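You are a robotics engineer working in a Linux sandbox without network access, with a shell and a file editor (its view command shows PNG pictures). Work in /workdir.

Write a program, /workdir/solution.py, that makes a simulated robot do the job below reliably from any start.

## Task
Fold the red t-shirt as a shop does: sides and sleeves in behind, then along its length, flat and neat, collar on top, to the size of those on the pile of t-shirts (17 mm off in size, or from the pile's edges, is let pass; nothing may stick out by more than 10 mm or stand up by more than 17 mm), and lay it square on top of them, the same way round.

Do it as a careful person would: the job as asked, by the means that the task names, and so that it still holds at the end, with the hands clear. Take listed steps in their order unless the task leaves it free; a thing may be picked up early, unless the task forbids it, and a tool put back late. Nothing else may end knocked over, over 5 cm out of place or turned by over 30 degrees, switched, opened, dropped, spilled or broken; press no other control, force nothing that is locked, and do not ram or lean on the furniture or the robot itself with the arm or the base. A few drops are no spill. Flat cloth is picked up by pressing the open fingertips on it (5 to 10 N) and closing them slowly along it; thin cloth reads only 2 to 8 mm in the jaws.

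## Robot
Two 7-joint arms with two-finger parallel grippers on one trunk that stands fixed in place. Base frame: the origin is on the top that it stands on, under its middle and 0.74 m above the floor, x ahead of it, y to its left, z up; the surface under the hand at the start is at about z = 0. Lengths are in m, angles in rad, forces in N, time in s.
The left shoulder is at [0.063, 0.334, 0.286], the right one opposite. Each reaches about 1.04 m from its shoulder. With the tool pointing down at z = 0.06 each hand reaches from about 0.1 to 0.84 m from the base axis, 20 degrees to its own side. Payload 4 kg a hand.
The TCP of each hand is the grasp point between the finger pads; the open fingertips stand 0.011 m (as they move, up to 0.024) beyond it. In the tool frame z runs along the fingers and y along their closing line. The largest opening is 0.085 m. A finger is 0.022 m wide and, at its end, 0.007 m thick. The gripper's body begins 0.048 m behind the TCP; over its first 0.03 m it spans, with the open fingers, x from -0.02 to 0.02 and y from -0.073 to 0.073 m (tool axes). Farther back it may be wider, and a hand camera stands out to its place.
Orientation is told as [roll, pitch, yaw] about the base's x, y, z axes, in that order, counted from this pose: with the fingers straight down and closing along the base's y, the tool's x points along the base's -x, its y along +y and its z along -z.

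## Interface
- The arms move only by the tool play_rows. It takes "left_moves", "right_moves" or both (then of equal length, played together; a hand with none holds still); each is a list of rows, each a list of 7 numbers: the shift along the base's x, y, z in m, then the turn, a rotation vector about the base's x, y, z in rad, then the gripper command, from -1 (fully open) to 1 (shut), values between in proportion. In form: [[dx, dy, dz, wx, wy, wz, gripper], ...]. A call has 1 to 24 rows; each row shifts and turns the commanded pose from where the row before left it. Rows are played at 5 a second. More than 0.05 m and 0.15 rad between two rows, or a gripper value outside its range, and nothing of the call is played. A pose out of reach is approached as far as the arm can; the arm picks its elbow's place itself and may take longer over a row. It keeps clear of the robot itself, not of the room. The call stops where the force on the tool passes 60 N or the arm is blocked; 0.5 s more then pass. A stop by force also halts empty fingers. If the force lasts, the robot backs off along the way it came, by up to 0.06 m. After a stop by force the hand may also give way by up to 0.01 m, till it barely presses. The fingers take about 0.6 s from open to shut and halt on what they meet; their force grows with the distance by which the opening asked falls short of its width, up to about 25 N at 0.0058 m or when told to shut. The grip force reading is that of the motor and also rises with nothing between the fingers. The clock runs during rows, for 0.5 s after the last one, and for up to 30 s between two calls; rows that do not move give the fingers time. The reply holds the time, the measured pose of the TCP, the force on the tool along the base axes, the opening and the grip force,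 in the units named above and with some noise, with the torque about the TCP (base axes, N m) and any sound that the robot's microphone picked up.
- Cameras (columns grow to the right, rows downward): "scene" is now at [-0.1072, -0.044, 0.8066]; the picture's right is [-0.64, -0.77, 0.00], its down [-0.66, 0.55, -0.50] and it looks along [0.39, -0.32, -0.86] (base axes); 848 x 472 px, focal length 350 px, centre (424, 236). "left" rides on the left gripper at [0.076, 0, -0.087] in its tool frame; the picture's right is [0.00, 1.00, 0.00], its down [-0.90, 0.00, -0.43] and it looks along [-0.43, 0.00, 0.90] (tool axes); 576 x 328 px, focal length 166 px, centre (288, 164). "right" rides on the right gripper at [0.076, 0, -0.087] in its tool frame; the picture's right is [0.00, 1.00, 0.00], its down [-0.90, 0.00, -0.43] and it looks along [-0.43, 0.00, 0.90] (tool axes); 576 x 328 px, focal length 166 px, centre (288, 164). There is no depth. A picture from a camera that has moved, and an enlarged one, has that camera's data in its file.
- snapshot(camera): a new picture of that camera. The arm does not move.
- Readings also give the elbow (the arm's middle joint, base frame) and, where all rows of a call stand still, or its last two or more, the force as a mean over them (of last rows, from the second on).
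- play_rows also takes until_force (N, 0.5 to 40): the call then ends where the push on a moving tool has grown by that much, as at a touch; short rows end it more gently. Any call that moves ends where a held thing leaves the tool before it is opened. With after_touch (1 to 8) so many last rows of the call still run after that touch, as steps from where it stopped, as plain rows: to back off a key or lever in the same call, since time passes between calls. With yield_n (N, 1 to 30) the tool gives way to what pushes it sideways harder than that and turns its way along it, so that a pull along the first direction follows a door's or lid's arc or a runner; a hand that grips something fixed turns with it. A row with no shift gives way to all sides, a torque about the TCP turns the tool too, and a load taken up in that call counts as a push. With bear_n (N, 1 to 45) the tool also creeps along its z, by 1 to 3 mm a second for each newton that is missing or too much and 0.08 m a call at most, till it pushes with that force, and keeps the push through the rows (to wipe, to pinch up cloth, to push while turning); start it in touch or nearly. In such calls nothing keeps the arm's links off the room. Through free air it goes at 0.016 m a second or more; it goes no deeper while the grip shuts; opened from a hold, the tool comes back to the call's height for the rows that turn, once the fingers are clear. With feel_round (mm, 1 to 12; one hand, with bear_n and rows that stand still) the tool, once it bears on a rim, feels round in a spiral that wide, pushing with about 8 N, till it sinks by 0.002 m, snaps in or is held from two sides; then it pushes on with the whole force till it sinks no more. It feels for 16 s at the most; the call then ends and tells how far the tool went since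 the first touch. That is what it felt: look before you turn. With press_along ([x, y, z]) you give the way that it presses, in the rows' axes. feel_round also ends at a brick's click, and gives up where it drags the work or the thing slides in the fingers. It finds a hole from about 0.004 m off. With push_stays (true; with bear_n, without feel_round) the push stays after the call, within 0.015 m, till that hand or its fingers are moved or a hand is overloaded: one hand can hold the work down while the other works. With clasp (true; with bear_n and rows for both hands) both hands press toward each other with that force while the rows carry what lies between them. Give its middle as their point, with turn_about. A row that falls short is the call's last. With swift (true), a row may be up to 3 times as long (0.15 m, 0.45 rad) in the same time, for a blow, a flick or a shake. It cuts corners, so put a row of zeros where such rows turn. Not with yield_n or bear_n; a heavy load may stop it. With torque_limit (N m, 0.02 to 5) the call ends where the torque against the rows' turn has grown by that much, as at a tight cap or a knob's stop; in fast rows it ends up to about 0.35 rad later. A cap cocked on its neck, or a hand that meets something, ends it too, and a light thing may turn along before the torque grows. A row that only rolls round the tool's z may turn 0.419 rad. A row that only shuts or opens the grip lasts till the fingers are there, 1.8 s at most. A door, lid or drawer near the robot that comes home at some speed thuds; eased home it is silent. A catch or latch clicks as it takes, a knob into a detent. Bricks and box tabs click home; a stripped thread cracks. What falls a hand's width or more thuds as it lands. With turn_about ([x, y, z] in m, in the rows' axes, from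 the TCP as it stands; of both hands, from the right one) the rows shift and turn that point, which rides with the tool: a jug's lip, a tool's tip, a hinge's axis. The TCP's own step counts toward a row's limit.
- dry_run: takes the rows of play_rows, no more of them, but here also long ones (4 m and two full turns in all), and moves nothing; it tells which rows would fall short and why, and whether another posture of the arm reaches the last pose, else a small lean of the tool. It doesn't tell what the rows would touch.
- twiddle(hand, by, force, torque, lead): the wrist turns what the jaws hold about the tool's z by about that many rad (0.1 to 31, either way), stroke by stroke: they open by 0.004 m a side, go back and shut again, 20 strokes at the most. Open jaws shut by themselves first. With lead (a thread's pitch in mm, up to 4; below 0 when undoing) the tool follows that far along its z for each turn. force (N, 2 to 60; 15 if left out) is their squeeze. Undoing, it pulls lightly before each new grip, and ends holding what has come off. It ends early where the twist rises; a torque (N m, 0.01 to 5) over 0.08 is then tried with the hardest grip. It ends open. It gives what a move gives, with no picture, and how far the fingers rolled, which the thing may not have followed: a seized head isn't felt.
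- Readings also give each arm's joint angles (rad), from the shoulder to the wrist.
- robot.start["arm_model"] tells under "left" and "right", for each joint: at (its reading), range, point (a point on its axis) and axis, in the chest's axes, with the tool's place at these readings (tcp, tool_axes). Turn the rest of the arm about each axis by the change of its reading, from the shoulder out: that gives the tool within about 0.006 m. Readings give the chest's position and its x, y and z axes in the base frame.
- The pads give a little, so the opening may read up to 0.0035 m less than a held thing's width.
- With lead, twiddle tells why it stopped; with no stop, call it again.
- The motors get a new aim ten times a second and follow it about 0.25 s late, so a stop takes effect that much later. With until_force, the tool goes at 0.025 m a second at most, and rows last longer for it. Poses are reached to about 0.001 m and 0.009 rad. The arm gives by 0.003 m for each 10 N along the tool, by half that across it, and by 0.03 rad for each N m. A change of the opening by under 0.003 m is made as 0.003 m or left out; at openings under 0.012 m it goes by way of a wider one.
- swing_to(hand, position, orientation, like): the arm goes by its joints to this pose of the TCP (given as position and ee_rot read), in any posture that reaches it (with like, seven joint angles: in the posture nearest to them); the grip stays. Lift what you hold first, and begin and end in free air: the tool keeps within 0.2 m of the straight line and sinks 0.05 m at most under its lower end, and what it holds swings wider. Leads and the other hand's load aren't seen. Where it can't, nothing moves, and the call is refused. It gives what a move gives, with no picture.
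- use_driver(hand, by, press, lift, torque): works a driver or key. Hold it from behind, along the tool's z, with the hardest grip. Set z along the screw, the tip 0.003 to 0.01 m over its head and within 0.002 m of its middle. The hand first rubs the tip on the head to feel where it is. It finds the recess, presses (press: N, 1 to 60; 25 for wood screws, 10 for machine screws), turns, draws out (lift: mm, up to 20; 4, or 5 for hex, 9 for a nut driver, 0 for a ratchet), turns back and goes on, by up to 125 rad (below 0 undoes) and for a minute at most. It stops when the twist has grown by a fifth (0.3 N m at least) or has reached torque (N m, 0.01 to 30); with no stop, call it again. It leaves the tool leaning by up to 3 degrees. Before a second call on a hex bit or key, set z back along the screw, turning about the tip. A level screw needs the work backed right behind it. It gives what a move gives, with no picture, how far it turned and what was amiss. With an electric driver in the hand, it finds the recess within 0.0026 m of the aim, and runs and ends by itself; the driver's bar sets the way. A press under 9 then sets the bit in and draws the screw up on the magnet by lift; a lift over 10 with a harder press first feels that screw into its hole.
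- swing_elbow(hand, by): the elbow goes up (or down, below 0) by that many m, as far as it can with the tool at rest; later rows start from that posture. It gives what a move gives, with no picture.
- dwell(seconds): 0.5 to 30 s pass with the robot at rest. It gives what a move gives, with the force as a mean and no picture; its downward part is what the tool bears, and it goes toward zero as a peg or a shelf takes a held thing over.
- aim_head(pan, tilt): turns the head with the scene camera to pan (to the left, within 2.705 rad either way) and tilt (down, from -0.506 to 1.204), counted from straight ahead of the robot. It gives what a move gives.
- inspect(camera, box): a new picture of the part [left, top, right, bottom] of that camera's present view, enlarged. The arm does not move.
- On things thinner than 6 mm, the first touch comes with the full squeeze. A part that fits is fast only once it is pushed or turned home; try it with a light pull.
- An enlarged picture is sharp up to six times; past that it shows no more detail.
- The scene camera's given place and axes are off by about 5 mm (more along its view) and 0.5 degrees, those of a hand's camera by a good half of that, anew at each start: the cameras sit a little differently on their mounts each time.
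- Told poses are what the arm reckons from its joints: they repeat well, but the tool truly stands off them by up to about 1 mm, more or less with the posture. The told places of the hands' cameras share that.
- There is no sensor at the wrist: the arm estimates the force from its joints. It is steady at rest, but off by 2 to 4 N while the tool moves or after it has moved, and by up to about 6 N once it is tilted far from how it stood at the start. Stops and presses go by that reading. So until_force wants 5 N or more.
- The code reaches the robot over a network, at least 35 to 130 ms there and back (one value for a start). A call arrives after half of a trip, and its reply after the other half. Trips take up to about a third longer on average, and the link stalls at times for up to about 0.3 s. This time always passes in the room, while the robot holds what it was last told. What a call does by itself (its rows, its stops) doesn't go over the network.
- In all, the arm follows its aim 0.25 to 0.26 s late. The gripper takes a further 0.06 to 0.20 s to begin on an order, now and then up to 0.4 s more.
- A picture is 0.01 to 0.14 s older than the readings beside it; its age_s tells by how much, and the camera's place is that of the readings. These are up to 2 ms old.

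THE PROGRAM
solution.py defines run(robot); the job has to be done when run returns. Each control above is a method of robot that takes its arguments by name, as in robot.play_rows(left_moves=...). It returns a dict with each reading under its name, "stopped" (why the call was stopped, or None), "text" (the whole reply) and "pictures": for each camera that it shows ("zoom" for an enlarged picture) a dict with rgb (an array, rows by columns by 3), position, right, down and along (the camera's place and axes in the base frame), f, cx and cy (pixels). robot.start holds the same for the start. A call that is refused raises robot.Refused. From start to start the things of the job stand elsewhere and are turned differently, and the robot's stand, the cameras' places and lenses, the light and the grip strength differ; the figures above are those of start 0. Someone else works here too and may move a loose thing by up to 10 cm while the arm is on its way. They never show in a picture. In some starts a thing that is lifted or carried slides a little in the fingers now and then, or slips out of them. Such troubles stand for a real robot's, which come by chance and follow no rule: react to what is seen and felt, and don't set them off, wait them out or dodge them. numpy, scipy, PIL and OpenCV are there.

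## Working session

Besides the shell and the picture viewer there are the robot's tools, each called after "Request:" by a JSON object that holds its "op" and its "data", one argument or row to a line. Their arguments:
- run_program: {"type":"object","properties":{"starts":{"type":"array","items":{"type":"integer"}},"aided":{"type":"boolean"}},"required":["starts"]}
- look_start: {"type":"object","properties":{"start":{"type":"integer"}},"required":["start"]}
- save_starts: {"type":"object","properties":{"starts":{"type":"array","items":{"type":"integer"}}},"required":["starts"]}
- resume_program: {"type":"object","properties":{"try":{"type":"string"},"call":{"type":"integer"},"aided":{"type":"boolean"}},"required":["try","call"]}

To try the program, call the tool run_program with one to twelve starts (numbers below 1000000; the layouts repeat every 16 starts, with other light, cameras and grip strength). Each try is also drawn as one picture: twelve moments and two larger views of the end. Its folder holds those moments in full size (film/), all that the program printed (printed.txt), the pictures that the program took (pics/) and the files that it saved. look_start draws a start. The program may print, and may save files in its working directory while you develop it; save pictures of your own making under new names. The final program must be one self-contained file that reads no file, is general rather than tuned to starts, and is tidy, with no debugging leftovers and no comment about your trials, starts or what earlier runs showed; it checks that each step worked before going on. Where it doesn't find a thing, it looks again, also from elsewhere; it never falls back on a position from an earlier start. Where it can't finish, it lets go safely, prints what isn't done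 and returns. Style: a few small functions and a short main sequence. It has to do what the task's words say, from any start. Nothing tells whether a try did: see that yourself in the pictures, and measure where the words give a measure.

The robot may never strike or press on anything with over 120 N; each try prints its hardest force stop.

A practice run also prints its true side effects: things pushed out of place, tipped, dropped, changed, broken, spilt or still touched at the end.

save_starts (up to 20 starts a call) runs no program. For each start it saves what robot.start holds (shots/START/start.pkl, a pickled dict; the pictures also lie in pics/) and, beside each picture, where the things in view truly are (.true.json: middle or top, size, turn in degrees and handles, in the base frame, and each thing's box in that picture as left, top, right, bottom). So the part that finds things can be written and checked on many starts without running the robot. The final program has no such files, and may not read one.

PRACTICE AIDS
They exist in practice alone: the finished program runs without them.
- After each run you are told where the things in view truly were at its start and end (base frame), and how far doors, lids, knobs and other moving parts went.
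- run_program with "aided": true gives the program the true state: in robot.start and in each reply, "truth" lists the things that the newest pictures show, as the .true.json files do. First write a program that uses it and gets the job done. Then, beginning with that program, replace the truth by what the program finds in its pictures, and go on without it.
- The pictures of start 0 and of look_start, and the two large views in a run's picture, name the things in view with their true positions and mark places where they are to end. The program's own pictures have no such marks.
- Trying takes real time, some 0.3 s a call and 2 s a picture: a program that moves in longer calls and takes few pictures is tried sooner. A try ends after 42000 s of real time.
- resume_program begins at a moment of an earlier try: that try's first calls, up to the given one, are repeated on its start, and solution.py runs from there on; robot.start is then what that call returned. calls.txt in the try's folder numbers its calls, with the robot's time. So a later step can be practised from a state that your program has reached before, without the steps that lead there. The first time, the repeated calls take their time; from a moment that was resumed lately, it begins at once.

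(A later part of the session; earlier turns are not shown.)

```bash
cd /workdir && cat dev/var.py dev/hooks.py dev/sum.sh dev/build.sh && bash dev/sum.sh 014
```

```text
def VAR(k):
    E=dict(on=-0.004,roll=0.2); T=dict(along='t'); A=dict(land='arc'); D=dict(drag=0.07); R=dict(dir=-1)
    return [dict(),dict(E,**A),dict(T,**D),dict(T,**E,**A,inset=.045),dict(R),dict(R,**E,**A),dict(A,spread=1,inset=.02),dict(R,**D,gapT=0.06),
            dict(),dict(E,**D,inset=.045),dict(T,**A,spread=1,drag=0.04),dict(T,**E,inset=.02),dict(R,**E,inset=.045)][min(k%16,12)]

# ---- dev hooks
import os, time, traceback
T0=time.time()
def LOG(*a):
    with open('log.txt','a') as f: print(*a,file=f)
def mm(x): return np.round(np.array(x,float)*1000).astype(int).tolist()
class Spy:
    def __init__(s,robot): s._r=robot; s.start=robot.start; s.Refused=robot.Refused; s.n=0; s.red=None; s.blue=None; s.clock=0; s.fold=''
    def __getattr__(s,name):
        f=getattr(s._r,name)
        def call(**k):
            import inspect as I
            r=f(**k); s.n+=1
            if 'left_ee_rot' in r: s.last=r
            who=[x.function for x in I.stack()[1:6] if x.function not in('follow','picture','call','run','<module>','_run')][:2]
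            s.fold=([x.function[5:] for x in I.stack()[1:8] if x.function.startswith('fold_')]+[''])[0]
            LOG(f"#{s.n} [{time.time()-T0:5.0f}s t={r.get('clock',0):.1f}] {name} {'<'.join(who)} {k.get('camera','')} {'STOP '+r['stopped'] if r['stopped'] else ''}")
            if name not in('snapshot','inspect','dry_run'):
                for h in HANDS:
                    R=Rotation.from_euler('xyz',r[h+'_ee_rot'])
                    LOG('    ',h[0],mm(np.array(r[h+'_position'])-R.apply([0,0,TIP])),np.round(R.as_euler('ZXY'),2).tolist(),'F',r[h+'_force'],'gap',r[h+'_finger_gap'],r[h+'_finger_force'],'q',np.round(r[h+'_joint angles'],1).tolist())
                for ln in r['text'].split('\n'):
                    if not ln.startswith(('left_','right_','chest','head','clock')) and 'joints allow' not in ln: LOG('     !',ln)
            if k.get('bear_n'): LOG('PINCH',s.fold,'%.1fs'%(r['clock']-s.clock),[(h[0],round(r[h+'_finger_gap']*1000,1),round(r[h+'_finger_force'])) for h in HANDS if h+'_moves' in k])
            s.clock=r.get('clock',s.clock)
            t=[t for t in r.get('truth',[]) if 'red' in t['name']]
            if t and name=='snapshot': s.red=t[0]
            t=[t for t in r.get('truth',[]) if 'blue' in t['name']]
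            if t and 'yaw' in t[0]: s.blue=t[0]
            return r
        return call
NSEE=[0]
_see_shirt=see_shirt; _see_pile=see_pile
def see_shirt(picture,near,*a,**k):
    m=_see_shirt(picture,near,*a,**k); NSEE[0]+=1
    if m is None: LOG('SHIRT none'); return m
    idx=[np.argmin(abs(m.ticks-s)) for s in np.linspace(m.collar+0.045,m.end-0.012,6)]
    LOG('SHIRT',mm(m.origin),'%.1f'%np.degrees(m.angle),'s',mm([m.collar,m.end]),'L',mm(np.nan_to_num(m.left[idx])),'R',mm(np.nan_to_num(m.right[idx])))
    t=getattr(SPY[0],'red',None)
    if t:
        c=np.array(t['own_corners']); neck=np.array(t['neck'][:2]); loc=[mm([(p[:2]-neck)@m.u,(p[:2]-neck)@m.n,p[2]]) for p in c]
        LOG('TRUE hemR,hemL,slvL,slvR',loc,'neck',mm([(neck-m.origin)@m.u,(neck-m.origin)@m.n]),'top',t['top_z'],'open',t.get('lies_open'))
    cv2.imwrite(f'shirt{NSEE[0]}.png',np.clip(m.rgb[::-1,::-1,::-1],0,255).astype('u1'))
    return m
def see_pile(*a,**k):
    m=_see_pile(*a,**k)
    if m is None: LOG('PILE none'); return m
    t=SPY[0].blue; tr=[mm(m.place((m.end+m.collar)/2,sum(m.sides)/2)-t['centre'][:2]),round(float(np.degrees(m.angle)+90-t['yaw']),1)] if t else ''
    LOG('PILE',tr,mm(m.place((m.end+m.collar)/2,sum(m.sides)/2)),'%.1f'%(np.degrees(m.angle)+90),'size',mm([m.sides[0]-m.sides[1],m.end-m.collar]))
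    return m
_see_packet=see_packet
def see_packet(*a):
    m=_see_packet(*a); xs=(-.08,-.04,0,.04,.08); t=SPY[0].red
    LOG('PACKET w',mm(np.nan_to_num([m.left(x)-m.right(x) for x in xs])),'len',mm(np.nan_to_num([m.bottom(x)-m.top(x) for x in(-.05,0,.05)])))
    if t:
        f=lambda q: mm([(np.array(q[:2])-m.origin)@m.u,(np.array(q[:2])-m.origin)@m.n])
        LOG('PACKET corners',sorted(f(q) for q in t['corners']),'own',[f(q) for q in t['own_corners']],'top',t['top_z'])
    cv2.imwrite('packet.png',np.clip(m.rgb[::-1,::-1,::-1][45:-45,45:-45],0,255).astype('u1'))
    return m
SPY=[None]
_run=run
def zoom_at(robot,cam,point,r):
    p=robot.snapshot(camera=cam)['pictures'][cam]; H,W=p['rgb'].shape[:2]
    d=np.array(point)-p['position']; z=d@p['along']; a=p['cx']+p['f']*(d@p['right'])/z; b=p['cy']+p['f']*(d@p['down'])/z; r=r*p['f']/z
    return robot.inspect(camera=cam,box=[int(max(0,a-r)),int(max(0,b-r*.8)),int(min(W,a+r)),int(min(H,b+r*.8))])['pictures']['zoom']
def note(arms,label,pile):
    robot=arms.robot; robot.snapshot(camera='scene'); t=robot.red
    if not t: return
    zoom_at(robot,'scene',t['centre'],0.25)
    o=pile.place((pile.end+pile.collar)/2,sum(pile.sides)/2); u,n=pile.u,pile.n
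    if label=='hanging':
        a,b=arms.at('left')[:2],arms.at('right')[:2]; o=(a+b)/2; n=(a-b)/np.linalg.norm(a-b); u=np.array([n[1],-n[0]])
    f=lambda q: mm([(np.array(q[:2])-o)@u,(np.array(q[:2])-o)@n,q[2]])
    LOG('NOTE',label,'own',[f(q) for q in t['own_corners']],'corners',sorted(f(q) for q in t['corners']))
def final_views(robot):
    arms=Arms(robot); arms.reply=robot.last
    for h in HANDS:
        arms.yaw[h]=np.pi; arms.yaw[h]=arms.at(h)[3]; arms.gap[h]=robot.last[h+'_finger_gap']
    pile=LASTPILE[0]
    c=pile.place((pile.end+pile.collar)/2,0)
    arms.follow([{h:arms.leaned(h,arms.at(h)+[0,0,0.1,0,0,0,0]) for h in HANDS}])
    arms.follow([{'left':arms.leaned('left',pose(c-0.05*pile.u,0.33,pile.angle+np.pi,OPEN)),'right':pose([0.35,-0.3],0.25,np.pi/2+pile.angle,OPEN)}])
    p=zoom_at(robot,'left',np.r_[c,0.06],0.22)
    t,b=robot.red,robot.blue
    if t and b:
        ang=np.radians(b['yaw']-90); u,n=axes(ang); f=lambda q: mm([(np.array(q[:2])-b['centre'][:2])@u,(np.array(q[:2])-b['centre'][:2])@n])
        LOG('END corners',sorted(f(q) for q in t['corners']),'own',[f(q) for q in t['own_corners']],'neck',f(t['neck']),'top',t['top_z'])
        rgb,ticks=view_from_above(p,np.array(b['centre'][:2]),ang,0.06,0.16); mask,_=garment(rgb,redness,0.33)
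        if mask is not None:
            r,l=extents(mask,ticks); tp,bt=extents(mask.T,ticks); i=[np.argmin(abs(ticks-x)) for x in(-.08,-.04,0,.04,.09)]; j=[np.argmin(abs(ticks-x)) for x in(-.07,0,.07)]
            LOG('END box',mm([np.nanmin(tp),np.nanmax(bt),np.nanmin(r),np.nanmax(l)]),'L',mm(np.nan_to_num(l[i])),'R',mm(np.nan_to_num(r[i])),'far',mm(np.nan_to_num(bt[j])))
        g=np.arange(-.16,.16,.0008); xy=np.array(b['centre'][:2])+g[:,None,None]*u+g[None,:,None]*n; ray=np.dstack([xy,np.full(xy.shape[:2],.06)])-p['position']; d=ray@p['along']
        im=cv2.remap(p['rgb'],(p['cx']-.5+p['f']*(ray@p['right'])/d).astype('f4'),(p['cy']-.5+p['f']*(ray@p['down'])/d).astype('f4'),1)[::-1,::-1,::-1].copy()
        cv2.rectangle(im,(200-118,200-143),(200+118,200+143),(255,255,0),1); cv2.imwrite('end.png',im)
    arms.follow([{'left':pose([0.4,0.45],0.3,pile.angle+np.pi,OPEN)}])
    zoom_at(robot,'scene',np.r_[c,0.05],0.2)
LASTPILE=[None]
def run(robot):
    k=int(os.getcwd().split('start')[-1].split('_')[0]); P.update(VAR(k)); LOG('VARIANT',k,VAR(k))
    spy=SPY[0]=Spy(robot)
    try:
        arms,shirt,pile=_run(spy); LASTPILE[0]=pile
        if P['stop']>=3: final_views(spy)
        else: look(arms,shirt,pile)
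    except Exception as e:
        LOG(traceback.format_exc()); print('EXC',e)
# usage: sum.sh runno [starts...]
r=$1; shift
for d in $( [ $# -gt 0 ] && for s in "$@"; do echo runs/${r}_start$s; done || ls -dv runs/${r}_start*); do grep -hE "^(VARIANT|PINCH|TRUE|SHIRT|NOTE|END|PACKET|     !|Failed|.*Error)" $d/log.txt | awk '/^PINCH/{p=1} /^(SHIRT|TRUE)/{if(!p) next} {print}' | sed 's/hemR,hemL,slvL,slvR//; s/, /,/g' | cut -c1-220; done
cd /workdir; cat dev/core.py dev/var.py dev/hooks.py > solution.py
VARIANT 0 {}
PINCH first_side 7.9s [('l',5.1,7),('r',4.8,4)]
SHIRT [303,-122] -3.6 s [-165,283] L [101,101,99,99,97,97] R [-159,-255,-169,-169,-167,-167]
TRUE  [[431,-168,2],[428,29,1],[90,-43,2],[85,-253,2]] neck [-149,-5] top 0.02 open 0.81
PINCH second_side 8.0s [('l',5.1,3),('r',5.1,5)]
SHIRT [298,-141] -2.9 s [-163,283] L [101,101,103,103,101,101] R [-71,-77,-77,-79,-81,-79]
TRUE  [[429,-3,2],[424,41,2],[86,-42,1],[84,41,5]] neck [-144,-5] top 0.026 open 0.51
PINCH length 8.0s [('l',8.1,7),('r',7.5,9)]
PACKET w [200,200,198,190,186] len [222,216,224]
PACKET corners [[-112,-86],[-94,98],[93,-91],[94,88]] own [[-93,-43],[-81,61],[-41,-17],[-55,43]] top 0.038
PINCH onto_pile 4.6s [('l',9.3,25),('r',4.5,25)]
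NOTE hanging own [[-34,94,107],[-2,60,224],[-18,0,185],[-40,-84,84]] corners [[-40,-84,96],[-31,108,90],[8,-102,167],[97,88,119]]
NOTE laid own [[59,91,47],[-41,59,55],[19,4,43],[73,-116,1]] corners [[-66,-99,64],[-47,97,54],[87,-122,5],[104,99,107]]
END corners [[-65,-99],[-58,96],[94,-122],[118,102]] own [[65,91],[-43,58],[25,2],[79,-116]] neck [-66,-7] top 0.111
END box [-79,139,-113,119] L [0,101,103,105,109] R [0,-107,-109,-109,-107] far [119,131,135]
VARIANT 1 {'on': -0.004,'roll': 0.2,'land': 'arc'}
PINCH first_side 7.6s [('l',4.3,29),('r',5.0,5)]
SHIRT [287,-132] 2.6 s [-163,277] L [91,89,91,91,89,89] R [-159,-251,-165,-165,-163,-163]
TRUE  [[433,-159,2],[430,27,2],[101,-37,1],[88,-250,3]] neck [-155,-1] top 0.019 open 0.77
PINCH second_side 7.9s [('l',4.0,29),('r',4.7,5)]
SHIRT [284,-154] 3.4 s [-161,275] L [95,95,97,97,97,95] R [-83,-83,-85,-89,-89,-87]
TRUE  [[431,-28,2],[426,46,1],[105,-22,1],[91,39,5]] neck [-152,-3] top 0.024 open 0.53
PINCH length 8.0s [('l',6.8,16),('r',7.2,15)]
PACKET w [194,200,198,192,188] len [224,220,228]
PACKET corners [[-96,-88],[-96,96],[97,-91],[98,95]] own [[-83,-48],[-77,47],[-27,9],[-22,37]] top 0.036
     ! right hand out of reach,approached as far as the arm can: row 10 (row 10: joint 4 at its end (1 is at the shoulder); short by 0.015 m and 0.0 rad)
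VARIANT 2 {'along': 't','drag': 0.07}
PINCH first_side 7.8s [('l',3.8,8),('r',3.5,12)]
SHIRT [284,-128] 4.1 s [-167,281] L [97,99,99,97,97,97] R [-155,-257,-167,-165,-163,-161]
TRUE  [[435,-158,2],[426,31,1],[82,-49,2],[90,-251,3]] neck [-151,-6] top 0.023 open 0.8
PINCH second_side 7.8s [('l',4.6,11),('r',4.6,14)]
SHIRT [279,-146] 5.6 s [-161,283] L [93,89,91,93,93,95] R [-75,-75,-79,-81,-83,-83]
TRUE  [[434,-14,2],[427,37,2],[81,-53,1],[95,64,5]] neck [-147,-10] top 0.024 open 0.49
PINCH length 7.7s [('l',8.0,18),('r',6.6,14)]
PACKET w [220,214,200,188,178] len [228,216,228]
PACKET corners [[-83,-108],[-82,104],[105,86],[107,-82]] own [[-99,-73],[-88,44],[-45,-34],[-27,67]] top 0.035
PINCH onto_pile 6.7s [('l',7.7,25),('r',7.7,24)]
NOTE hanging own [[-19,-66,262],[-7,60,236],[29,-28,253],[47,58,269]] corners [[-18,65,256],[-17,-71,272],[92,-77,153],[105,90,159]]
NOTE laid own [[-100,-59,60],[-82,52,43],[-41,-27,58],[-29,59,73]] corners [[-97,-64,70],[-97,60,58],[99,98,60],[111,-76,52]]
END corners [[-89,87],[-85,-80],[103,101],[117,-74]] own [[-94,-66],[-82,46],[-36,-29],[-27,62]] neck [-89,-9] top 0.088
END box [-103,115,-95,101] L [91,97,97,97,101] R [-85,-95,-93,-87,-79] far [115,113,107]
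VARIANT 3 {'along': 't','on': -0.004,'roll': 0.2,'land': 'arc','inset': 0.045}
PINCH first_side 7.6s [('l',3.6,10),('r',3.6,44)]
SHIRT [313,-144] -5.5 s [-163,277] L [87,89,91,91,91,93] R [-157,-251,-165,-163,-163,-161]
TRUE  [[431,-150,13],[428,36,2],[86,-49,1],[86,-242,3]] neck [-149,-6] top 0.021 open 0.77
PINCH second_side 7.7s [('l',4.0,12),('r',4.0,13)]
SHIRT [307,-162] -3.5 s [-159,279] L [91,89,89,89,89,87] R [-93,-93,-93,-93,-93,-95]
TRUE  [[428,-36,2],[427,34,2],[84,-54,1],[87,46,5]] neck [-146,-3] top 0.025 open 0.52
PINCH length 3.7s [('l',5.0,44),('r',4.3,43)]
PACKET w [202,206,202,186,184] len [222,206,206]
PACKET corners [[-94,-95],[-81,104],[103,83],[104,-87]] own [[-70,-68],[-78,52],[-16,-35],[-21,33]] top 0.044
PINCH onto_pile 8.4s [('l',4.3,44),('r',4.3,16)]
NOTE hanging own [[-68,-83,5],[-83,52,8],[6,27,141],[-6,-50,143]] corners [[-78,78,2],[-47,-121,9],[62,79,51],[66,-93,64]]
NOTE laid own [[93,-206,17],[-1,-120,18],[54,17,45],[52,-47,50]] corners [[-98,54,51],[75,102,38],[83,-204,11],[175,-135,-5]]
END corners [[-96,56],[76,105],[87,-201],[178,-130]] own [[97,-203],[2,-118],[56,20],[54,-44]] neck [-85,4] top 0.082
END box [-103,143,-161,111] L [73,93,99,109,85] R [-81,-95,-109,-129,-161] far [143,129,99]
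VARIANT 4 {'dir': -1}
PINCH first_side 7.8s [('l',5.3,4),('r',4.8,21)]
SHIRT [321,-153] -9.5 s [-167,279] L [97,97,97,97,97,95] R [-157,-255,-167,-165,-165,-163]
TRUE  [[435,-162,2],[428,26,1],[78,-44,4],[89,-252,3]] neck [-149,-4] top 0.02 open 0.8
PINCH second_side 7.8s [('l',5.9,5),('r',4.5,4)]
SHIRT [315,-173] -9.5 s [-165,279] L [105,101,105,105,103,101] R [-77,-77,-79,-79,-77,-71]
TRUE  [[428,4,2],[424,48,1],[80,-28,3],[80,54,5]] neck [-145,-8] top 0.026 open 0.52
PINCH length 8.2s [('l',8.1,8),('r',7.6,8)]
PACKET w [184,194,200,214,192] len [222,224,224]
PACKET corners [[-114,76],[-108,-84],[100,-102],[107,87]] own [[103,-33],[100,38],[42,-15],[29,39]] top 0.036
PINCH onto_pile 8.8s [('l',6.4,15),('r',5.9,10)]
NOTE hanging own [[20,-51,240],[10,39,211],[54,-19,11],[46,37,10]] corners [[-64,-81,54],[-56,84,39],[67,-101,12],[68,108,5]]
NOTE laid own [[-44,-43,65],[-33,39,52],[23,-130,10],[79,-135,10]] corners [[-63,-179,4],[-57,88,53],[59,37,43],[149,-144,7]]
END corners [[-62,79],[-55,-184],[50,50],[157,-146]] own [[-43,-52],[-29,32],[30,-133],[85,-138]] neck [38,-186] top 0.106
END box [-71,145,-161,81] L [0,81,71,55,5] R [0,-161,-161,-161,-161] far [127,93,3]
VARIANT 5 {'dir': -1,'on': -0.004,'roll': 0.2,'land': 'arc'}
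PINCH first_side 7.8s [('l',4.5,4),('r',5.1,4)]
SHIRT [384,-122] -9.7 s [-159,275] L [91,91,93,93,93,93] R [-161,-249,-165,-163,-161,-161]
TRUE  [[434,-151,12],[427,37,1],[84,-50,1],[89,-246,3]] neck [-153,-6] top 0.019 open 0.79
PINCH second_side 8.1s [('l',4.5,7),('r',5.7,4)]
SHIRT [377,-136] -9.7 s [-153,277] L [91,91,93,95,97,97] R [-93,-91,-89,-89,-91,-93]
TRUE  [[428,-45,2],[424,50,2],[82,-49,1],[95,46,5]] neck [-146,-4] top 0.024 open 0.53
PINCH length 8.1s [('l',3.6,25),('r',7.2,8)]
PACKET w [192,200,216,222,218] len [198,204,196]
PACKET corners [[-93,-89],[-93,87],[90,-105],[96,109]] own [[94,-68],[97,77],[71,3],[43,16]] top 0.039
PINCH onto_pile 4.6s [('l',6.3,17),('r',4.8,25)]
NOTE hanging own [[17,-70,226],[1,89,218],[76,11,12],[47,22,6]] corners [[-73,78,35],[-61,-95,34],[45,118,7],[87,-104,8]]
NOTE laid own [[-22,-76,70],[-44,89,56],[20,-148,15],[22,-152,6]] corners [[-102,-203,10],[-52,108,63],[47,61,51],[121,-171,6]]
END corners [[-99,-203],[-89,97],[49,63],[123,-167]] own [[-72,-57],[-70,78],[23,-146],[24,-150]] neck [11,-206] top 0.089
END box [-89,109,-161,107] L [105,105,91,71,-21] R [-161,-161,-161,-161,-161] far [107,81,43]
VARIANT 6 {'land': 'arc','spread': 1,'inset': 0.02}
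PINCH first_side 7.4s [('l',4.8,6),('r',5.2,5)]
SHIRT [270,-130] 3.1 s [-165,283] L [89,89,91,91,91,89] R [-161,-253,-169,-169,-169,-169]
TRUE  [[429,-166,2],[428,25,1],[92,-15,1],[81,-251,2]] neck [-146,-2] top 0.023 open 0.77
PINCH second_side 8.0s [('l',5.6,5),('r',5.6,5)]
SHIRT [267,-151] 3.9 s [-161,285] L [95,95,95,95,95,93] R [-89,-85,-85,-87,-87,-85]
TRUE  [[426,-18,2],[428,40,1],[101,-10,1],[81,46,4]] neck [-144,-4] top 0.026 open 0.52
PINCH length 8.1s [('l',7.6,14),('r',6.4,9)]
PACKET w [218,216,200,192,192] len [220,210,222]
PACKET corners [[-87,-105],[-79,98],[98,89],[101,-95]] own [[-84,-43],[-89,52],[-23,-3],[-47,17]] top 0.041
PINCH onto_pile 4.3s [('l',8.8,23),('r',8.0,27)]
NOTE hanging own [[2,-43,226],[-8,55,210],[-7,-3,178],[15,16,184]] corners [[-14,-111,229],[-3,103,222],[51,88,76],[56,-97,84]]
NOTE laid own [[-33,-43,72],[-39,55,55],[2,-5,46],[0,12,56]] corners [[-49,-109,73],[-34,102,68],[122,-106,36],[125,88,45]]
PINCH onto_pile 2.8s [('l',45.6,0),('r',45.6,0)]
END corners [[-46,86],[-34,-114],[136,-100],[139,93]] own [[-27,-47],[-43,46],[15,-10],[15,11]] neck [-47,-9] top 0.076
END box [-57,145,-113,101] L [0,87,99,93,93] R [0,-91,-111,-113,-107] far [141,145,143]
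VARIANT 7 {'dir': -1,'drag': 0.07,'gapT': 0.06}
PINCH first_side 7.8s [('l',3.5,15),('r',3.5,8)]
SHIRT [274,-142] 6.7 s [-165,277] L [97,97,97,95,93,91] R [-159,-253,-167,-165,-165,-163]
TRUE  [[434,-161,2],[427,29,1],[83,-49,1],[88,-252,3]] neck [-150,-2] top 0.021 open 0.79
PINCH second_side 7.8s [('l',3.5,12),('r',4.1,16)]
SHIRT [271,-160] 7.1 s [-159,279] L [93,93,93,95,97,97] R [-83,-83,-85,-85,-85,-85]
TRUE  [[432,-12,2],[428,51,2],[85,-46,1],[86,52,5]] neck [-145,-8] top 0.025 open 0.52
PINCH length 7.8s [('l',4.9,42),('r',7.3,14)]
PACKET w [184,192,198,204,210] len [212,214,212]
PACKET corners [[-104,76],[-102,-91],[103,-103],[104,102]] own [[99,-45],[109,67],[45,-24],[17,40]] top 0.033
PINCH onto_pile 5.3s [('l',9.2,42),('r',11.6,37)]
NOTE hanging own [[9,-45,199],[8,63,195],[-11,-25,208],[-8,39,178]] corners [[-49,-86,83],[-48,66,83],[16,100,209],[17,-105,202]]
NOTE laid own [[-13,-43,56],[-18,63,53],[-30,-16,46],[-8,39,49]] corners [[-37,95,48],[-36,-103,71],[77,-94,45],[80,75,61]]
END corners [[-73,98],[-72,-109],[80,-91],[82,78]] own [[-59,-40],[-44,57],[-29,-14],[-7,41]] neck [-67,-8] top 0.089
END box [-91,93,-107,101] L [85,95,89,83,41] R [-105,-97,-93,-93,-43] far [85,53,87]
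VARIANT 9 {'on': -0.004,'roll': 0.2,'drag': 0.07,'inset': 0.045}
PINCH first_side 8.7s [('l',3.5,11),('r',3.5,14)]
SHIRT [330,-91] -4.3 s [-167,281] L [101,99,97,97,93,95] R [-157,-255,-167,-167,-165,-163]
TRUE  [[435,-160,2],[427,30,1],[81,-46,1],[89,-252,3]] neck [-151,-5] top 0.019 open 0.8
PINCH second_side 7.9s [('l',3.9,10),('r',3.9,12)]
SHIRT [324,-109] -4.7 s [-165,281] L [91,91,93,95,95,97] R [-79,-79,-81,-81,-83,-83]
TRUE  [[433,-15,2],[423,45,1],[80,-47,1],[99,42,5]] neck [-146,-14] top 0.025 open 0.5
PINCH length 7.9s [('l',6.6,18),('r',6.6,18)]
PACKET w [198,198,190,182,174] len [218,216,220]
PACKET corners [[-101,-88],[-93,95],[101,-83],[102,85]] own [[-94,-48],[-80,50],[-40,-44],[-19,39]] top 0.038
PINCH onto_pile 9.4s [('l',5.5,30),('r',4.3,44)]
NOTE hanging own [[-72,125,2],[2,51,252],[-50,12,185],[-51,-89,85]] corners [[-80,125,9],[-51,-89,85],[8,-117,59],[72,95,93]]
NOTE laid own [[43,-39,43],[-58,50,65],[-6,28,42],[48,-93,49]] corners [[-62,-108,54],[-61,95,55],[91,-147,7],[105,111,55]]
END corners [[-82,90],[-67,-94],[97,-143],[108,116]] own [[46,-35],[-65,53],[-5,32],[53,-88]] neck [-81,-7] top 0.084
END box [-93,121,-123,119] L [97,105,109,111,115] R [-61,-99,-113,-117,-115] far [111,121,117]
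VARIANT 10 {'along': 't','land': 'arc','spread': 1,'drag': 0.04}
PINCH first_side 8.1s [('l',5.3,4),('r',5.3,5)]
SHIRT [312,-136] 2.1 s [-165,279] L [95,97,97,95,95,93] R [-157,-253,-167,-165,-165,-163]
TRUE  [[434,-157,2],[424,33,2],[84,-42,1],[88,-248,3]] neck [-151,-4] top 0.021 open 0.79
PINCH second_side 7.8s [('l',4.4,5),('r',3.5,30)]
SHIRT [308,-155] 2.4 s [-163,281] L [93,95,95,95,97,97] R [-87,-83,-83,-83,-85,-85]
TRUE  [[431,-10,2],[423,44,2],[82,-41,1],[93,51,5]] neck [-149,-9] top 0.023 open 0.52
PINCH length 8.0s [('l',7.3,11),('r',7.9,11)]
PACKET w [206,206,198,184,186] len [220,214,226]
PACKET corners [[-97,-99],[-85,100],[99,-92],[102,81]] own [[-87,-47],[-73,49],[-31,-27],[-35,40]] top 0.044
PINCH onto_pile 4.4s [('l',7.9,18),('r',4.0,30)]
NOTE hanging own [[-13,100,127],[7,57,248],[-5,17,202],[37,43,257]] corners [[-50,101,92],[-21,-62,264],[65,-60,193],[111,106,161]]
NOTE laid own [[42,96,47],[-68,50,44],[13,19,43],[-35,40,63]] corners [[-111,-57,59],[-111,42,47],[80,112,26],[120,-58,44]]
PINCH onto_pile 3.2s [('l',44.9,0),('r',44.0,0)]
VARIANT 11 {'along': 't','on': -0.004,'roll': 0.2,'inset': 0.02}
PINCH first_side 7.9s [('l',4.0,5),('r',3.2,31)]
SHIRT [347,-161] -9.7 s [-165,279] L [95,99,97,95,95,93] R [-161,-251,-167,-165,-165,-165]
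TRUE  [[432,-163,3],[427,26,1],[81,-43,1],[85,-249,3]] neck [-149,1] top 0.021 open 0.79
PINCH second_side 8.0s [('l',2.9,10),('r',4.7,6)]
PINCH second_side 8.1s [('l',5.0,5)]
SHIRT [340,-183] -11.8 s [-161,279] L [99,103,105,105,105,103] R [-89,-83,-83,-81,-81,-79]
TRUE  [[425,-23,2],[423,48,1],[84,-31,1],[79,63,7]] neck [-146,-1] top 0.025 open 0.53
PINCH length 7.9s [('l',7.2,12),('r',6.1,9)]
PACKET w [220,238,224,210,200] len [228,224,232]
PACKET corners [[-91,96],[-90,-117],[105,92],[107,-91]] own [[-69,-63],[-65,102],[-26,13],[-40,7]] top 0.036
PINCH onto_pile 4.3s [('l',4.0,31),('r',4.0,31)]
NOTE hanging own [[-73,-65,5],[-69,103,15],[5,115,100],[-3,-85,121]] corners [[-61,123,10],[-58,-108,2],[72,106,23],[73,-97,52]]
NOTE laid own [[97,-214,11],[-33,-147,9],[46,89,7],[74,-88,44]] corners [[-86,85,60],[65,107,18],[121,-223,6],[164,-163,1]]
END corners [[-76,84],[79,102],[126,-224],[169,-164]] own [[102,-215],[-28,-149],[58,83],[80,-89]] neck [-64,-15] top 0.083
END box [-85,145,-161,111] L [39,103,109,99,49] R [25,-119,-135,-161,-161] far [143,109,83]
VARIANT 13 {'dir': -1,'on': -0.004,'roll': 0.2,'inset': 0.045}
PINCH first_side 7.7s [('l',4.0,8),('r',4.4,33)]
SHIRT [297,-142] 3.4 s [-165,279] L [97,97,97,97,95,93] R [-155,-251,-165,-165,-163,-163]
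TRUE  [[435,-159,2],[428,30,1],[80,-46,2],[90,-252,2]] neck [-159,-2] top 0.021 open 0.79
PINCH second_side 8.0s [('l',4.4,8),('r',4.0,10)]
SHIRT [295,-162] 3.0 s [-161,279] L [101,101,103,105,103,103] R [-85,-83,-83,-83,-81,-81]
TRUE  [[432,-7,2],[425,59,1],[83,-28,2],[90,74,5]] neck [-154,-9] top 0.023 open 0.53
PINCH length 7.9s [('l',6.4,16),('r',6.8,19)]
PACKET w [186,190,204,222,204] len [200,204,208]
PACKET corners [[-102,-87],[-94,89],[88,-109],[105,84]] own [[85,-57],[97,41],[65,-4],[31,38]] top 0.041
PINCH onto_pile 4.5s [('l',3.2,34),('r',6.8,29)]
NOTE hanging own [[2,-61,226],[38,82,229],[77,3,20],[38,41,9]] corners [[-71,67,40],[-55,-92,49],[68,121,3],[82,-82,10]]
NOTE laid own [[-38,-61,59],[-32,96,74],[88,-156,12],[120,-138,6]] corners [[-55,77,48],[-28,100,60],[39,-235,8],[203,-132,5]]
END corners [[-70,19],[-11,113],[53,-235],[215,-129]] own [[-48,-62],[-11,113],[100,-156],[132,-136]] neck [102,-209] top 0.083
END box [-73,153,-161,115] L [0,89,107,65,33] R [0,-107,-141,-161,-161] far [151,119,23]
```

```bash
cd /workdir && cat dev/mont.py && python3 dev/mont.py /tmp/m.png 4 400 $(ls -dv runs/014_start*/packet.png) && python3 dev/mont.py /tmp/m2.png 4 400 $(ls -dv runs/009_start*/end.png); ls -dv runs/014_start*/packet.png runs/009_start*/end.png; ls runs/014_start0 runs/014_start0/pics runs/014_start0/film
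```

```text
import sys,cv2,numpy as np,glob,os
# usage: mont.py out cols width files...
out,cols,w=sys.argv[1],int(sys.argv[2]),int(sys.argv[3]); fs=sys.argv[4:]
ims=[]
for f in fs:
    im=cv2.imread(f); im=cv2.resize(im,(w,int(im.shape[0]*w/im.shape[1])),interpolation=cv2.INTER_AREA if w<im.shape[1] else cv2.INTER_CUBIC)
    lab=(f.split('start')[-1].split('/')[0]+' ' if 'runs/' in f else '')+os.path.basename(f)[:-4]; cv2.putText(im,lab,(4,16),0,0.55,(0,0,0),3);cv2.putText(im,lab,(4,16),0,0.55,(0,255,255),1); ims.append(im)
rows=[]
for i in range(0,len(ims),cols):
    r=ims[i:i+cols]; h=max(x.shape[0] for x in r)
    row=np.zeros((h,w*cols,3),'u1')
    for j,x in enumerate(r): row[:x.shape[0],j*w:(j+1)*w]=x
    rows.append(row)
cv2.imwrite(out,np.vstack(rows))
runs/014_start0/packet.png
runs/014_start1/packet.png
runs/014_start2/packet.png
runs/014_start3/packet.png
runs/014_start4/packet.png
runs/014_start5/packet.png
runs/014_start6/packet.png
runs/014_start7/packet.png
runs/014_start9/packet.png
runs/014_start10/packet.png
runs/014_start11/packet.png
runs/014_start13/packet.png
runs/014_start0:
calls.txt
end.png
film
film.png
log.txt
packet.png
pics
printed.txt
shirt1.png
shirt2.png
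shirt3.png
shirt4.png
solution.py

runs/014_start0/film:
00_0s.png
01_18s.png
02_30s.png
03_39s.png
04_50s.png
05_66s.png
06_78s.png
07_91s.png
08_99s.png
09_99s.png
10_105s.png
11_108s.png

runs/014_start0/pics:
000_left.json
000_left.png
000_right.json
000_right.png
000_scene.json
000_scene.png
003_right.json
003_right.png
004_left.json
004_left.png
013_right.json
013_right.png
014_left.json
014_left.png
025_right.json
025_right.png
026_left.json
026_left.png
039_right.json
039_right.png
045_scene.json
045_scene.png
046_scene.json
046_scene.png
047_zoom.json
047_zoom.png
051_scene.json
051_scene.png
052_scene.json
052_scene.png
053_zoom.json
053_zoom.png
058_left.json
058_left.png
059_zoom.json
059_zoom.png
061_scene.json
061_scene.png
062_zoom.json
062_zoom.pngls: cannot access 'runs/009_start*/end.png': No such file or directory
Traceback (most recent call last):
  File "/workdir/dev/mont.py", line 14, in <module>
    cv2.imwrite(out,np.vstack(rows))
                    ~~~~~~~~~^^^^^^
ValueError: need at least one array to concatenate
ls: cannot access 'runs/009_start*/end.png': No such file or directory
```

View /tmp/m.png

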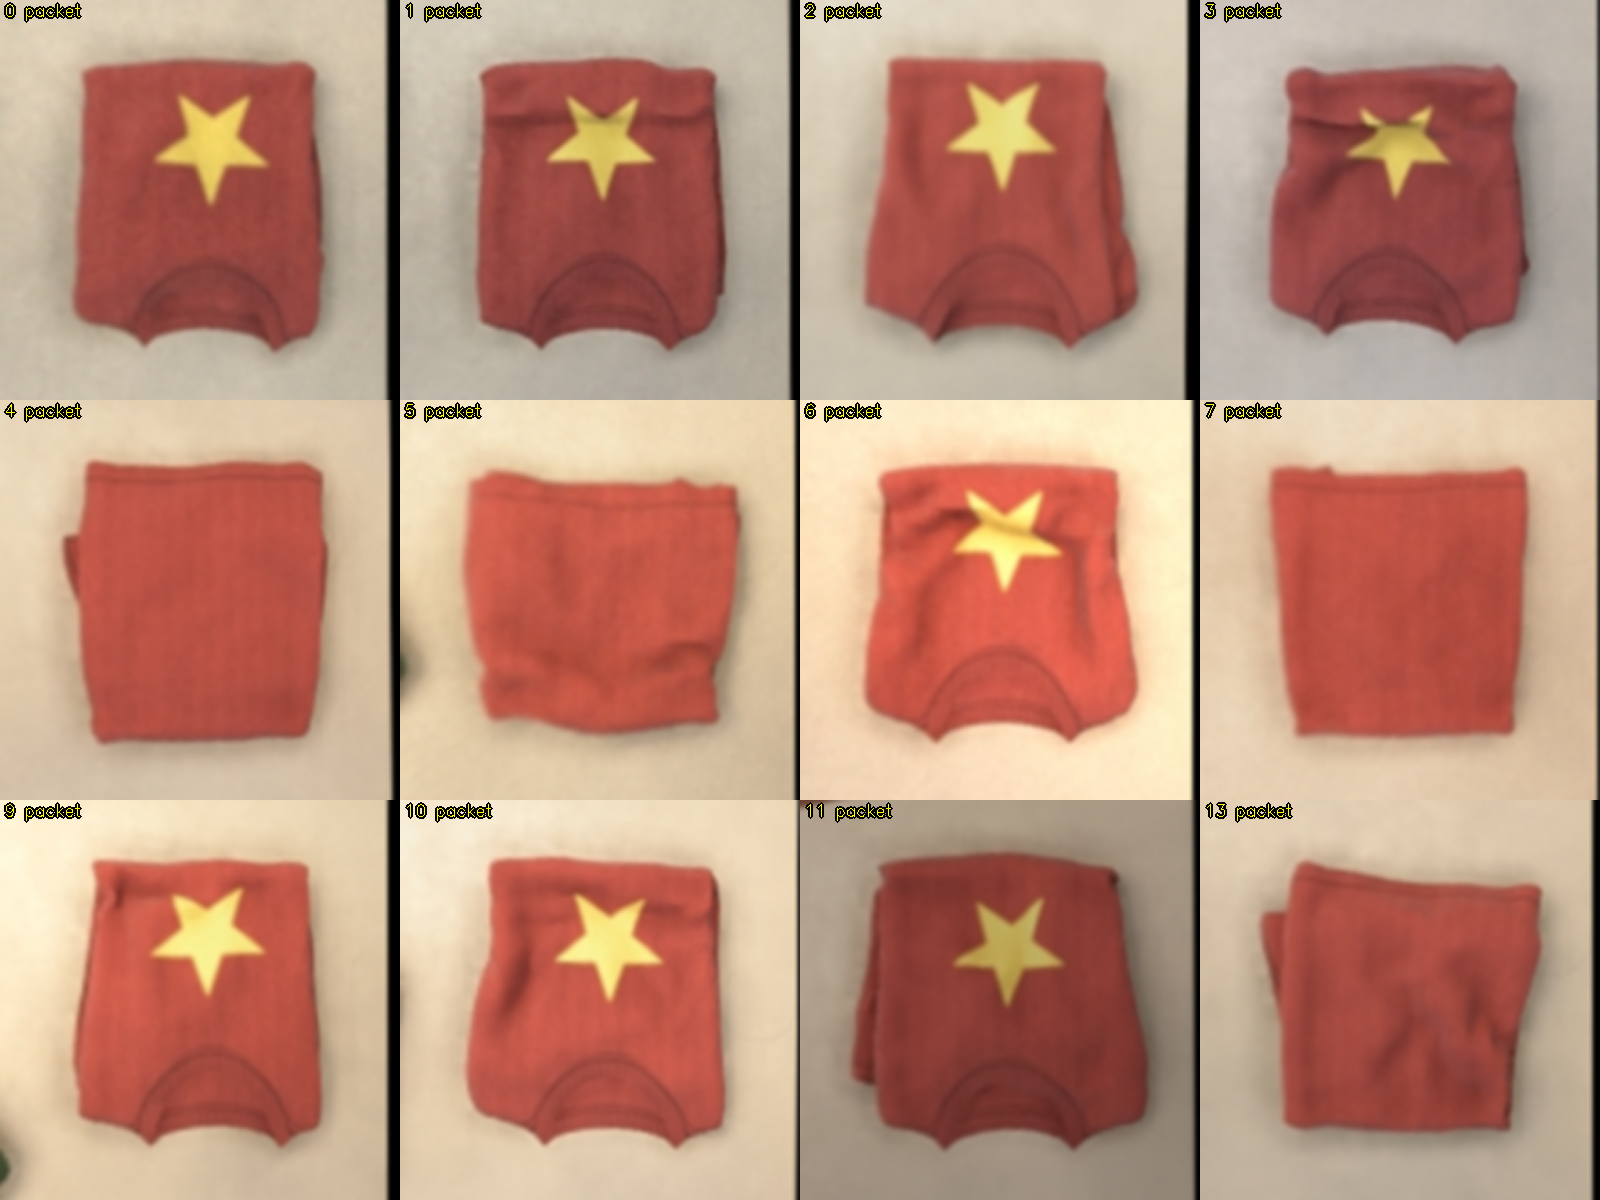

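View /tmp/m2.png

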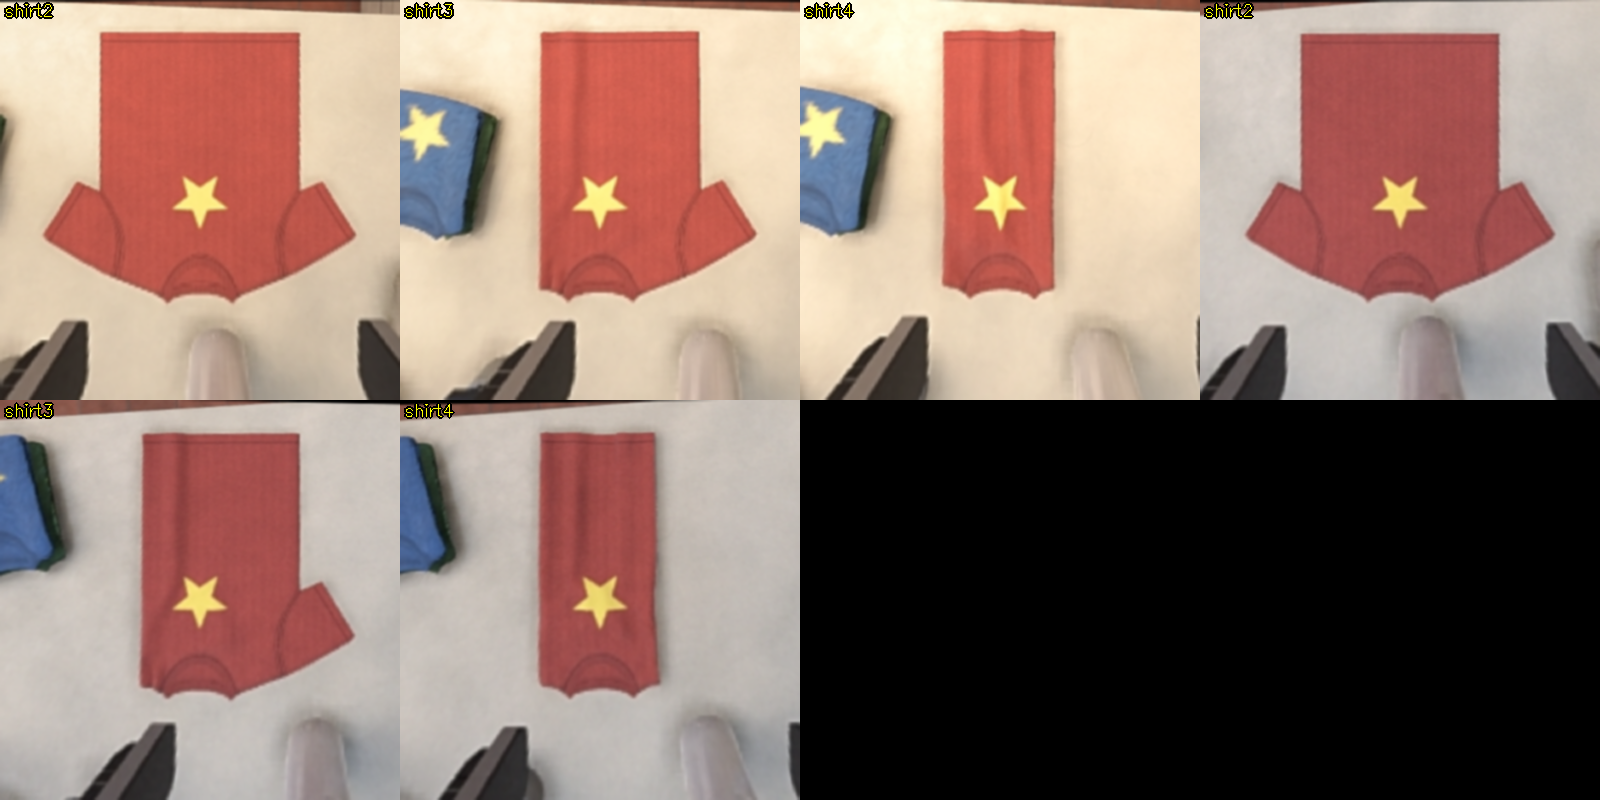

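View /workdir/start0/pics/000_scene.png

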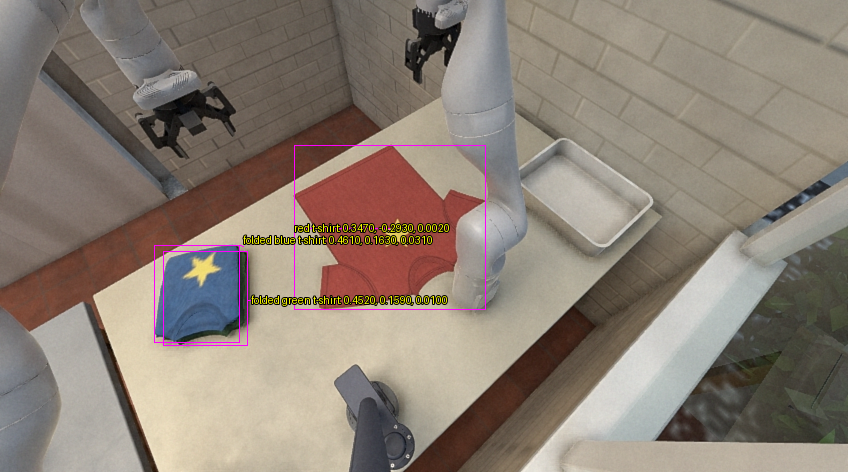

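```bash
cd /workdir && for d in $(ls -dv runs/009_start*); do grep -hE "^VARIANT" $d/log.txt; grep -hE "^SHIRT" $d/log.txt | sed -n 4p | sed 's/, /,/g'; grep -hE "^PINCH" $d/log.txt | tail -1;  grep -hE "^END" $d/log.txt| sed 's/, /,/g'; done; ls runs/009_start1 runs/009_start1/pics; sed -n '/^def fold_onto_pile/,/^def run/p' runs/009_start0/solution.py
```

```text
VARIANT 0 {'gap': 0.04, 'force': 8, 'steps': 9, 'inset': 0.035}
SHIRT [298,-144] -1.9 s [-165,283] L [101,97,97,93,93,93] R [-77,-75,-79,-79,-81,-81]
PINCH onto_pile 8.4s [('l', 7.5, 12), ('r', 7.2, 10)]
END c [5,-12] corners [[-96,-116],[-95,86],[99,77],[102,-90]] own [[-89,-54],[-93,61],[-36,-34],[-65,23]] neck [-107,-16] top 0.075 open 0.29
VARIANT 1 {'gap': 0.04, 'steps': 3}
SHIRT [285,-158] 3.2 s [-163,275] L [105,103,105,105,103,101] R [-85,-85,-89,-91,-91,-87]
PINCH onto_pile 7.8s [('l', 7.2, 15), ('r', 8.3, 13)]
END c [-3,-1] corners [[-110,-97],[-106,96],[91,-94],[97,95]] own [[-104,-75],[-97,53],[-62,6],[-55,16]] neck [-116,-7] top 0.078 open 0.3
VARIANT 2 {'gap': 0.06, 'force': 8, 'inset': 0.055}
SHIRT [281,-152] 5.8 s [-161,281] L [97,93,91,97,101,99] R [-79,-79,-77,-83,-87,-85]
PINCH onto_pile 7.8s [('l', 6.6, 15), ('r', 6.3, 17)]
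END c [2,-7] corners [[-101,-103],[-98,87],[97,74],[100,-80]] own [[-100,-62],[-97,54],[-39,-32],[-41,44]] neck [-109,-16] top 0.079 open 0.27
VARIANT 3 {'gap': 0.06, 'inset': 0.065}
SHIRT [306,-166] -4.5 s [-159,277] L [97,95,95,95,99,97] R [-97,-95,-95,-95,-99,-103]
PINCH onto_pile 7.6s [('l', 5.3, 8), ('r', 5.6, 9)]
END c [3,7] corners [[-101,114],[-85,-108],[96,-80],[98,102]] own [[-89,-96],[-86,114],[-56,9],[-57,9]] neck [-112,10] top 0.084 open 0.31
VARIANT 4 {'gap': 0.06, 'force': 8, 'wait': 8, 'timed': 1, 'steps': 13, 'inset': 0.035}
SHIRT [317,-173] -7.9 s [-167,281] L [99,97,97,97,99,97] R [-77,-79,-79,-83,-85,-83]
PINCH onto_pile 10.2s [('l', 8.7, 9), ('r', 8.4, 11)]
END c [8,-9] corners [[-99,93],[-87,-110],[98,80],[103,-86]] own [[-101,-67],[-99,93],[-27,-31],[-33,40]] neck [-99,-16] top 0.079 open 0.28
VARIANT 5 {'gap': 0.04, 'wait': 8, 'timed': 1, 'steps': 9}
SHIRT [376,-142] -7.7 s [-155,277] L [93,93,93,93,95,97] R [-89,-89,-91,-93,-95,-95]
PINCH onto_pile 9.7s [('l', 4.5, 24), ('r', 7.5, 12)]
VARIANT 6 {'steps': 11, 'inset': 0.055}
SHIRT [268,-162] 4.1 s [-161,283] L [93,91,91,95,97,97] R [-89,-85,-85,-87,-89,-85]
PINCH onto_pile 9.0s [('l', 6.9, 8), ('r', 7.1, 10)]
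END c [5,4] corners [[-94,-93],[-94,104],[101,-77],[101,86]] own [[-79,-39],[-101,81],[-40,-28],[-42,41]] neck [-99,-9] top 0.079 open 0.27
VARIANT 7 {'gap': 0.075, 'force': 8, 'steps': 6}
SHIRT [271,-161] 5.3 s [-163,277] L [97,97,99,101,103,101] R [-79,-79,-79,-79,-79,-81]
PINCH onto_pile 8.0s [('l', 5.9, 17), ('r', 6.7, 12)]
END c [3,-3] corners [[-86,115],[-85,-116],[97,90],[101,-84]] own [[-101,-71],[-94,92],[-42,-27],[-57,15]] neck [-111,-11] top 0.081 open 0.3
VARIANT 8 {}
SHIRT [229,-90] 40.0 s [-165,279] L [91,93,93,93,93,89] R [-93,-91,-91,-91,-93,-87]
PINCH onto_pile 8.9s [('l', 7.1, 15), ('r', 6.8, 19)]
VARIANT 9 {'inset': 0.055, 'gapC': 0.05}
SHIRT [319,-118] -4.2 s [-161,283] L [91,91,93,93,93,97] R [-75,-77,-79,-81,-83,-81]
PINCH onto_pile 8.0s [('l', 6.2, 32), ('r', 7.4, 15)]
END c [9,3] corners [[-95,-92],[-87,102],[101,-81],[104,81]] own [[-91,-26],[-86,35],[-47,-39],[-27,44]] neck [-102,-4] top 0.076 open 0.27
VARIANT 10 {'wait': 8, 'timed': 1, 'steps': 11, 'inset': 0.065}
SHIRT [307,-157] 0.9 s [-161,281] L [93,93,93,91,93,93] R [-89,-87,-87,-91,-91,-91]
PINCH onto_pile 9.8s [('l', 7.7, 11), ('r', 7.7, 13)]
END c [1,3] corners [[-104,-96],[-96,110],[98,88],[101,-80]] own [[-94,-38],[-93,65],[-63,-17],[-43,46]] neck [-112,-5] top 0.082 open 0.29
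VARIANT 11 {'inset': 0.035}
SHIRT [340,-179] -9.9 s [-163,279] L [97,99,97,97,97,97] R [-95,-93,-95,-95,-97,-99]
PINCH onto_pile 7.9s [('l', 7.2, 15), ('r', 7.2, 16)]
END c [5,-8] corners [[-98,94],[-83,-124],[99,95],[110,-92]] own [[-87,-66],[-90,53],[-49,-10],[-64,0]] neck [-108,-10] top 0.072 open 0.31
runs/009_start1:
calls.txt
film
film.png
log.txt
pics
printed.txt
shirt1.png
shirt2.png
shirt3.png
shirt4.png
solution.py

runs/009_start1/pics:
000_left.json
000_left.png
000_right.json
000_right.png
000_scene.json
000_scene.png
004_right.json
004_right.png
005_left.json
005_left.png
015_right.json
015_right.png
016_left.json
016_left.png
026_right.json
026_right.png
027_left.json
027_left.png
044_left.json
044_left.png
046_scene.json
046_scene.png
047_zoom.json
047_zoom.png
def fold_onto_pile(arms, shirt, pile):
    length = pile.end - pile.collar
    s = shirt.collar + length + P["dL"]
    near = np.abs(shirt.ticks - s) < 0.02
    t = {"left": np.nanmedian(shirt.left[near]) - P["inset"], "right": np.nanmedian(shirt.right[near]) + P["inset"]}
    part = (shirt.ticks > shirt.collar + 0.05) & (shirt.ticks < shirt.end - 0.02)
    mid = np.nanmean(shirt.left[part] + shirt.right[part]) / 2
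    quarter = {"left": 1.5 * np.pi, "right": 0.5 * np.pi}
    spots = {h: arms.leaned(h, pose(shirt.place(s, t[h]), 0.005, shirt.angle + quarter[h], 0, 0, -max(0.1, (0.12 - t["left"] + t["right"]) / 0.2)), may_roll=False) for h in HANDS}
    arms.follow([{h: pose(arms.at(h), 0.27, spots[h][3], OPEN) for h in HANDS}], step=0.045)
    pinch(arms, spots, P["gapC"], 0.0045)
    top = 0.042
    hang = length - P["gapC"] / 2 + 0.005
    carry(arms, spots, [(0, 0.1), (0, hang + top + 0.015)])
    end = pile.end - P["back"]
    def over(back, z):
        return {h: arms.leaned(h, pose(pile.place(end - back, sum(pile.sides) / 2 + t[h] - mid), z, pile.angle + quarter[h], 0, 0, spots[h][5])) for h in HANDS}
    arms.follow([over(hang + P["extraC"] - 0.01, hang + top + 0.015)], step=0.025, turn=0.07)
    arms.follow([over(hang + P["extraC"] - 0.01, hang + top), over(P["extraC"] + 0.02, top + 0.03), over(0, top + 0.02)], step=0.025)
    let_go(arms, pile.u)


def run(robot):
```

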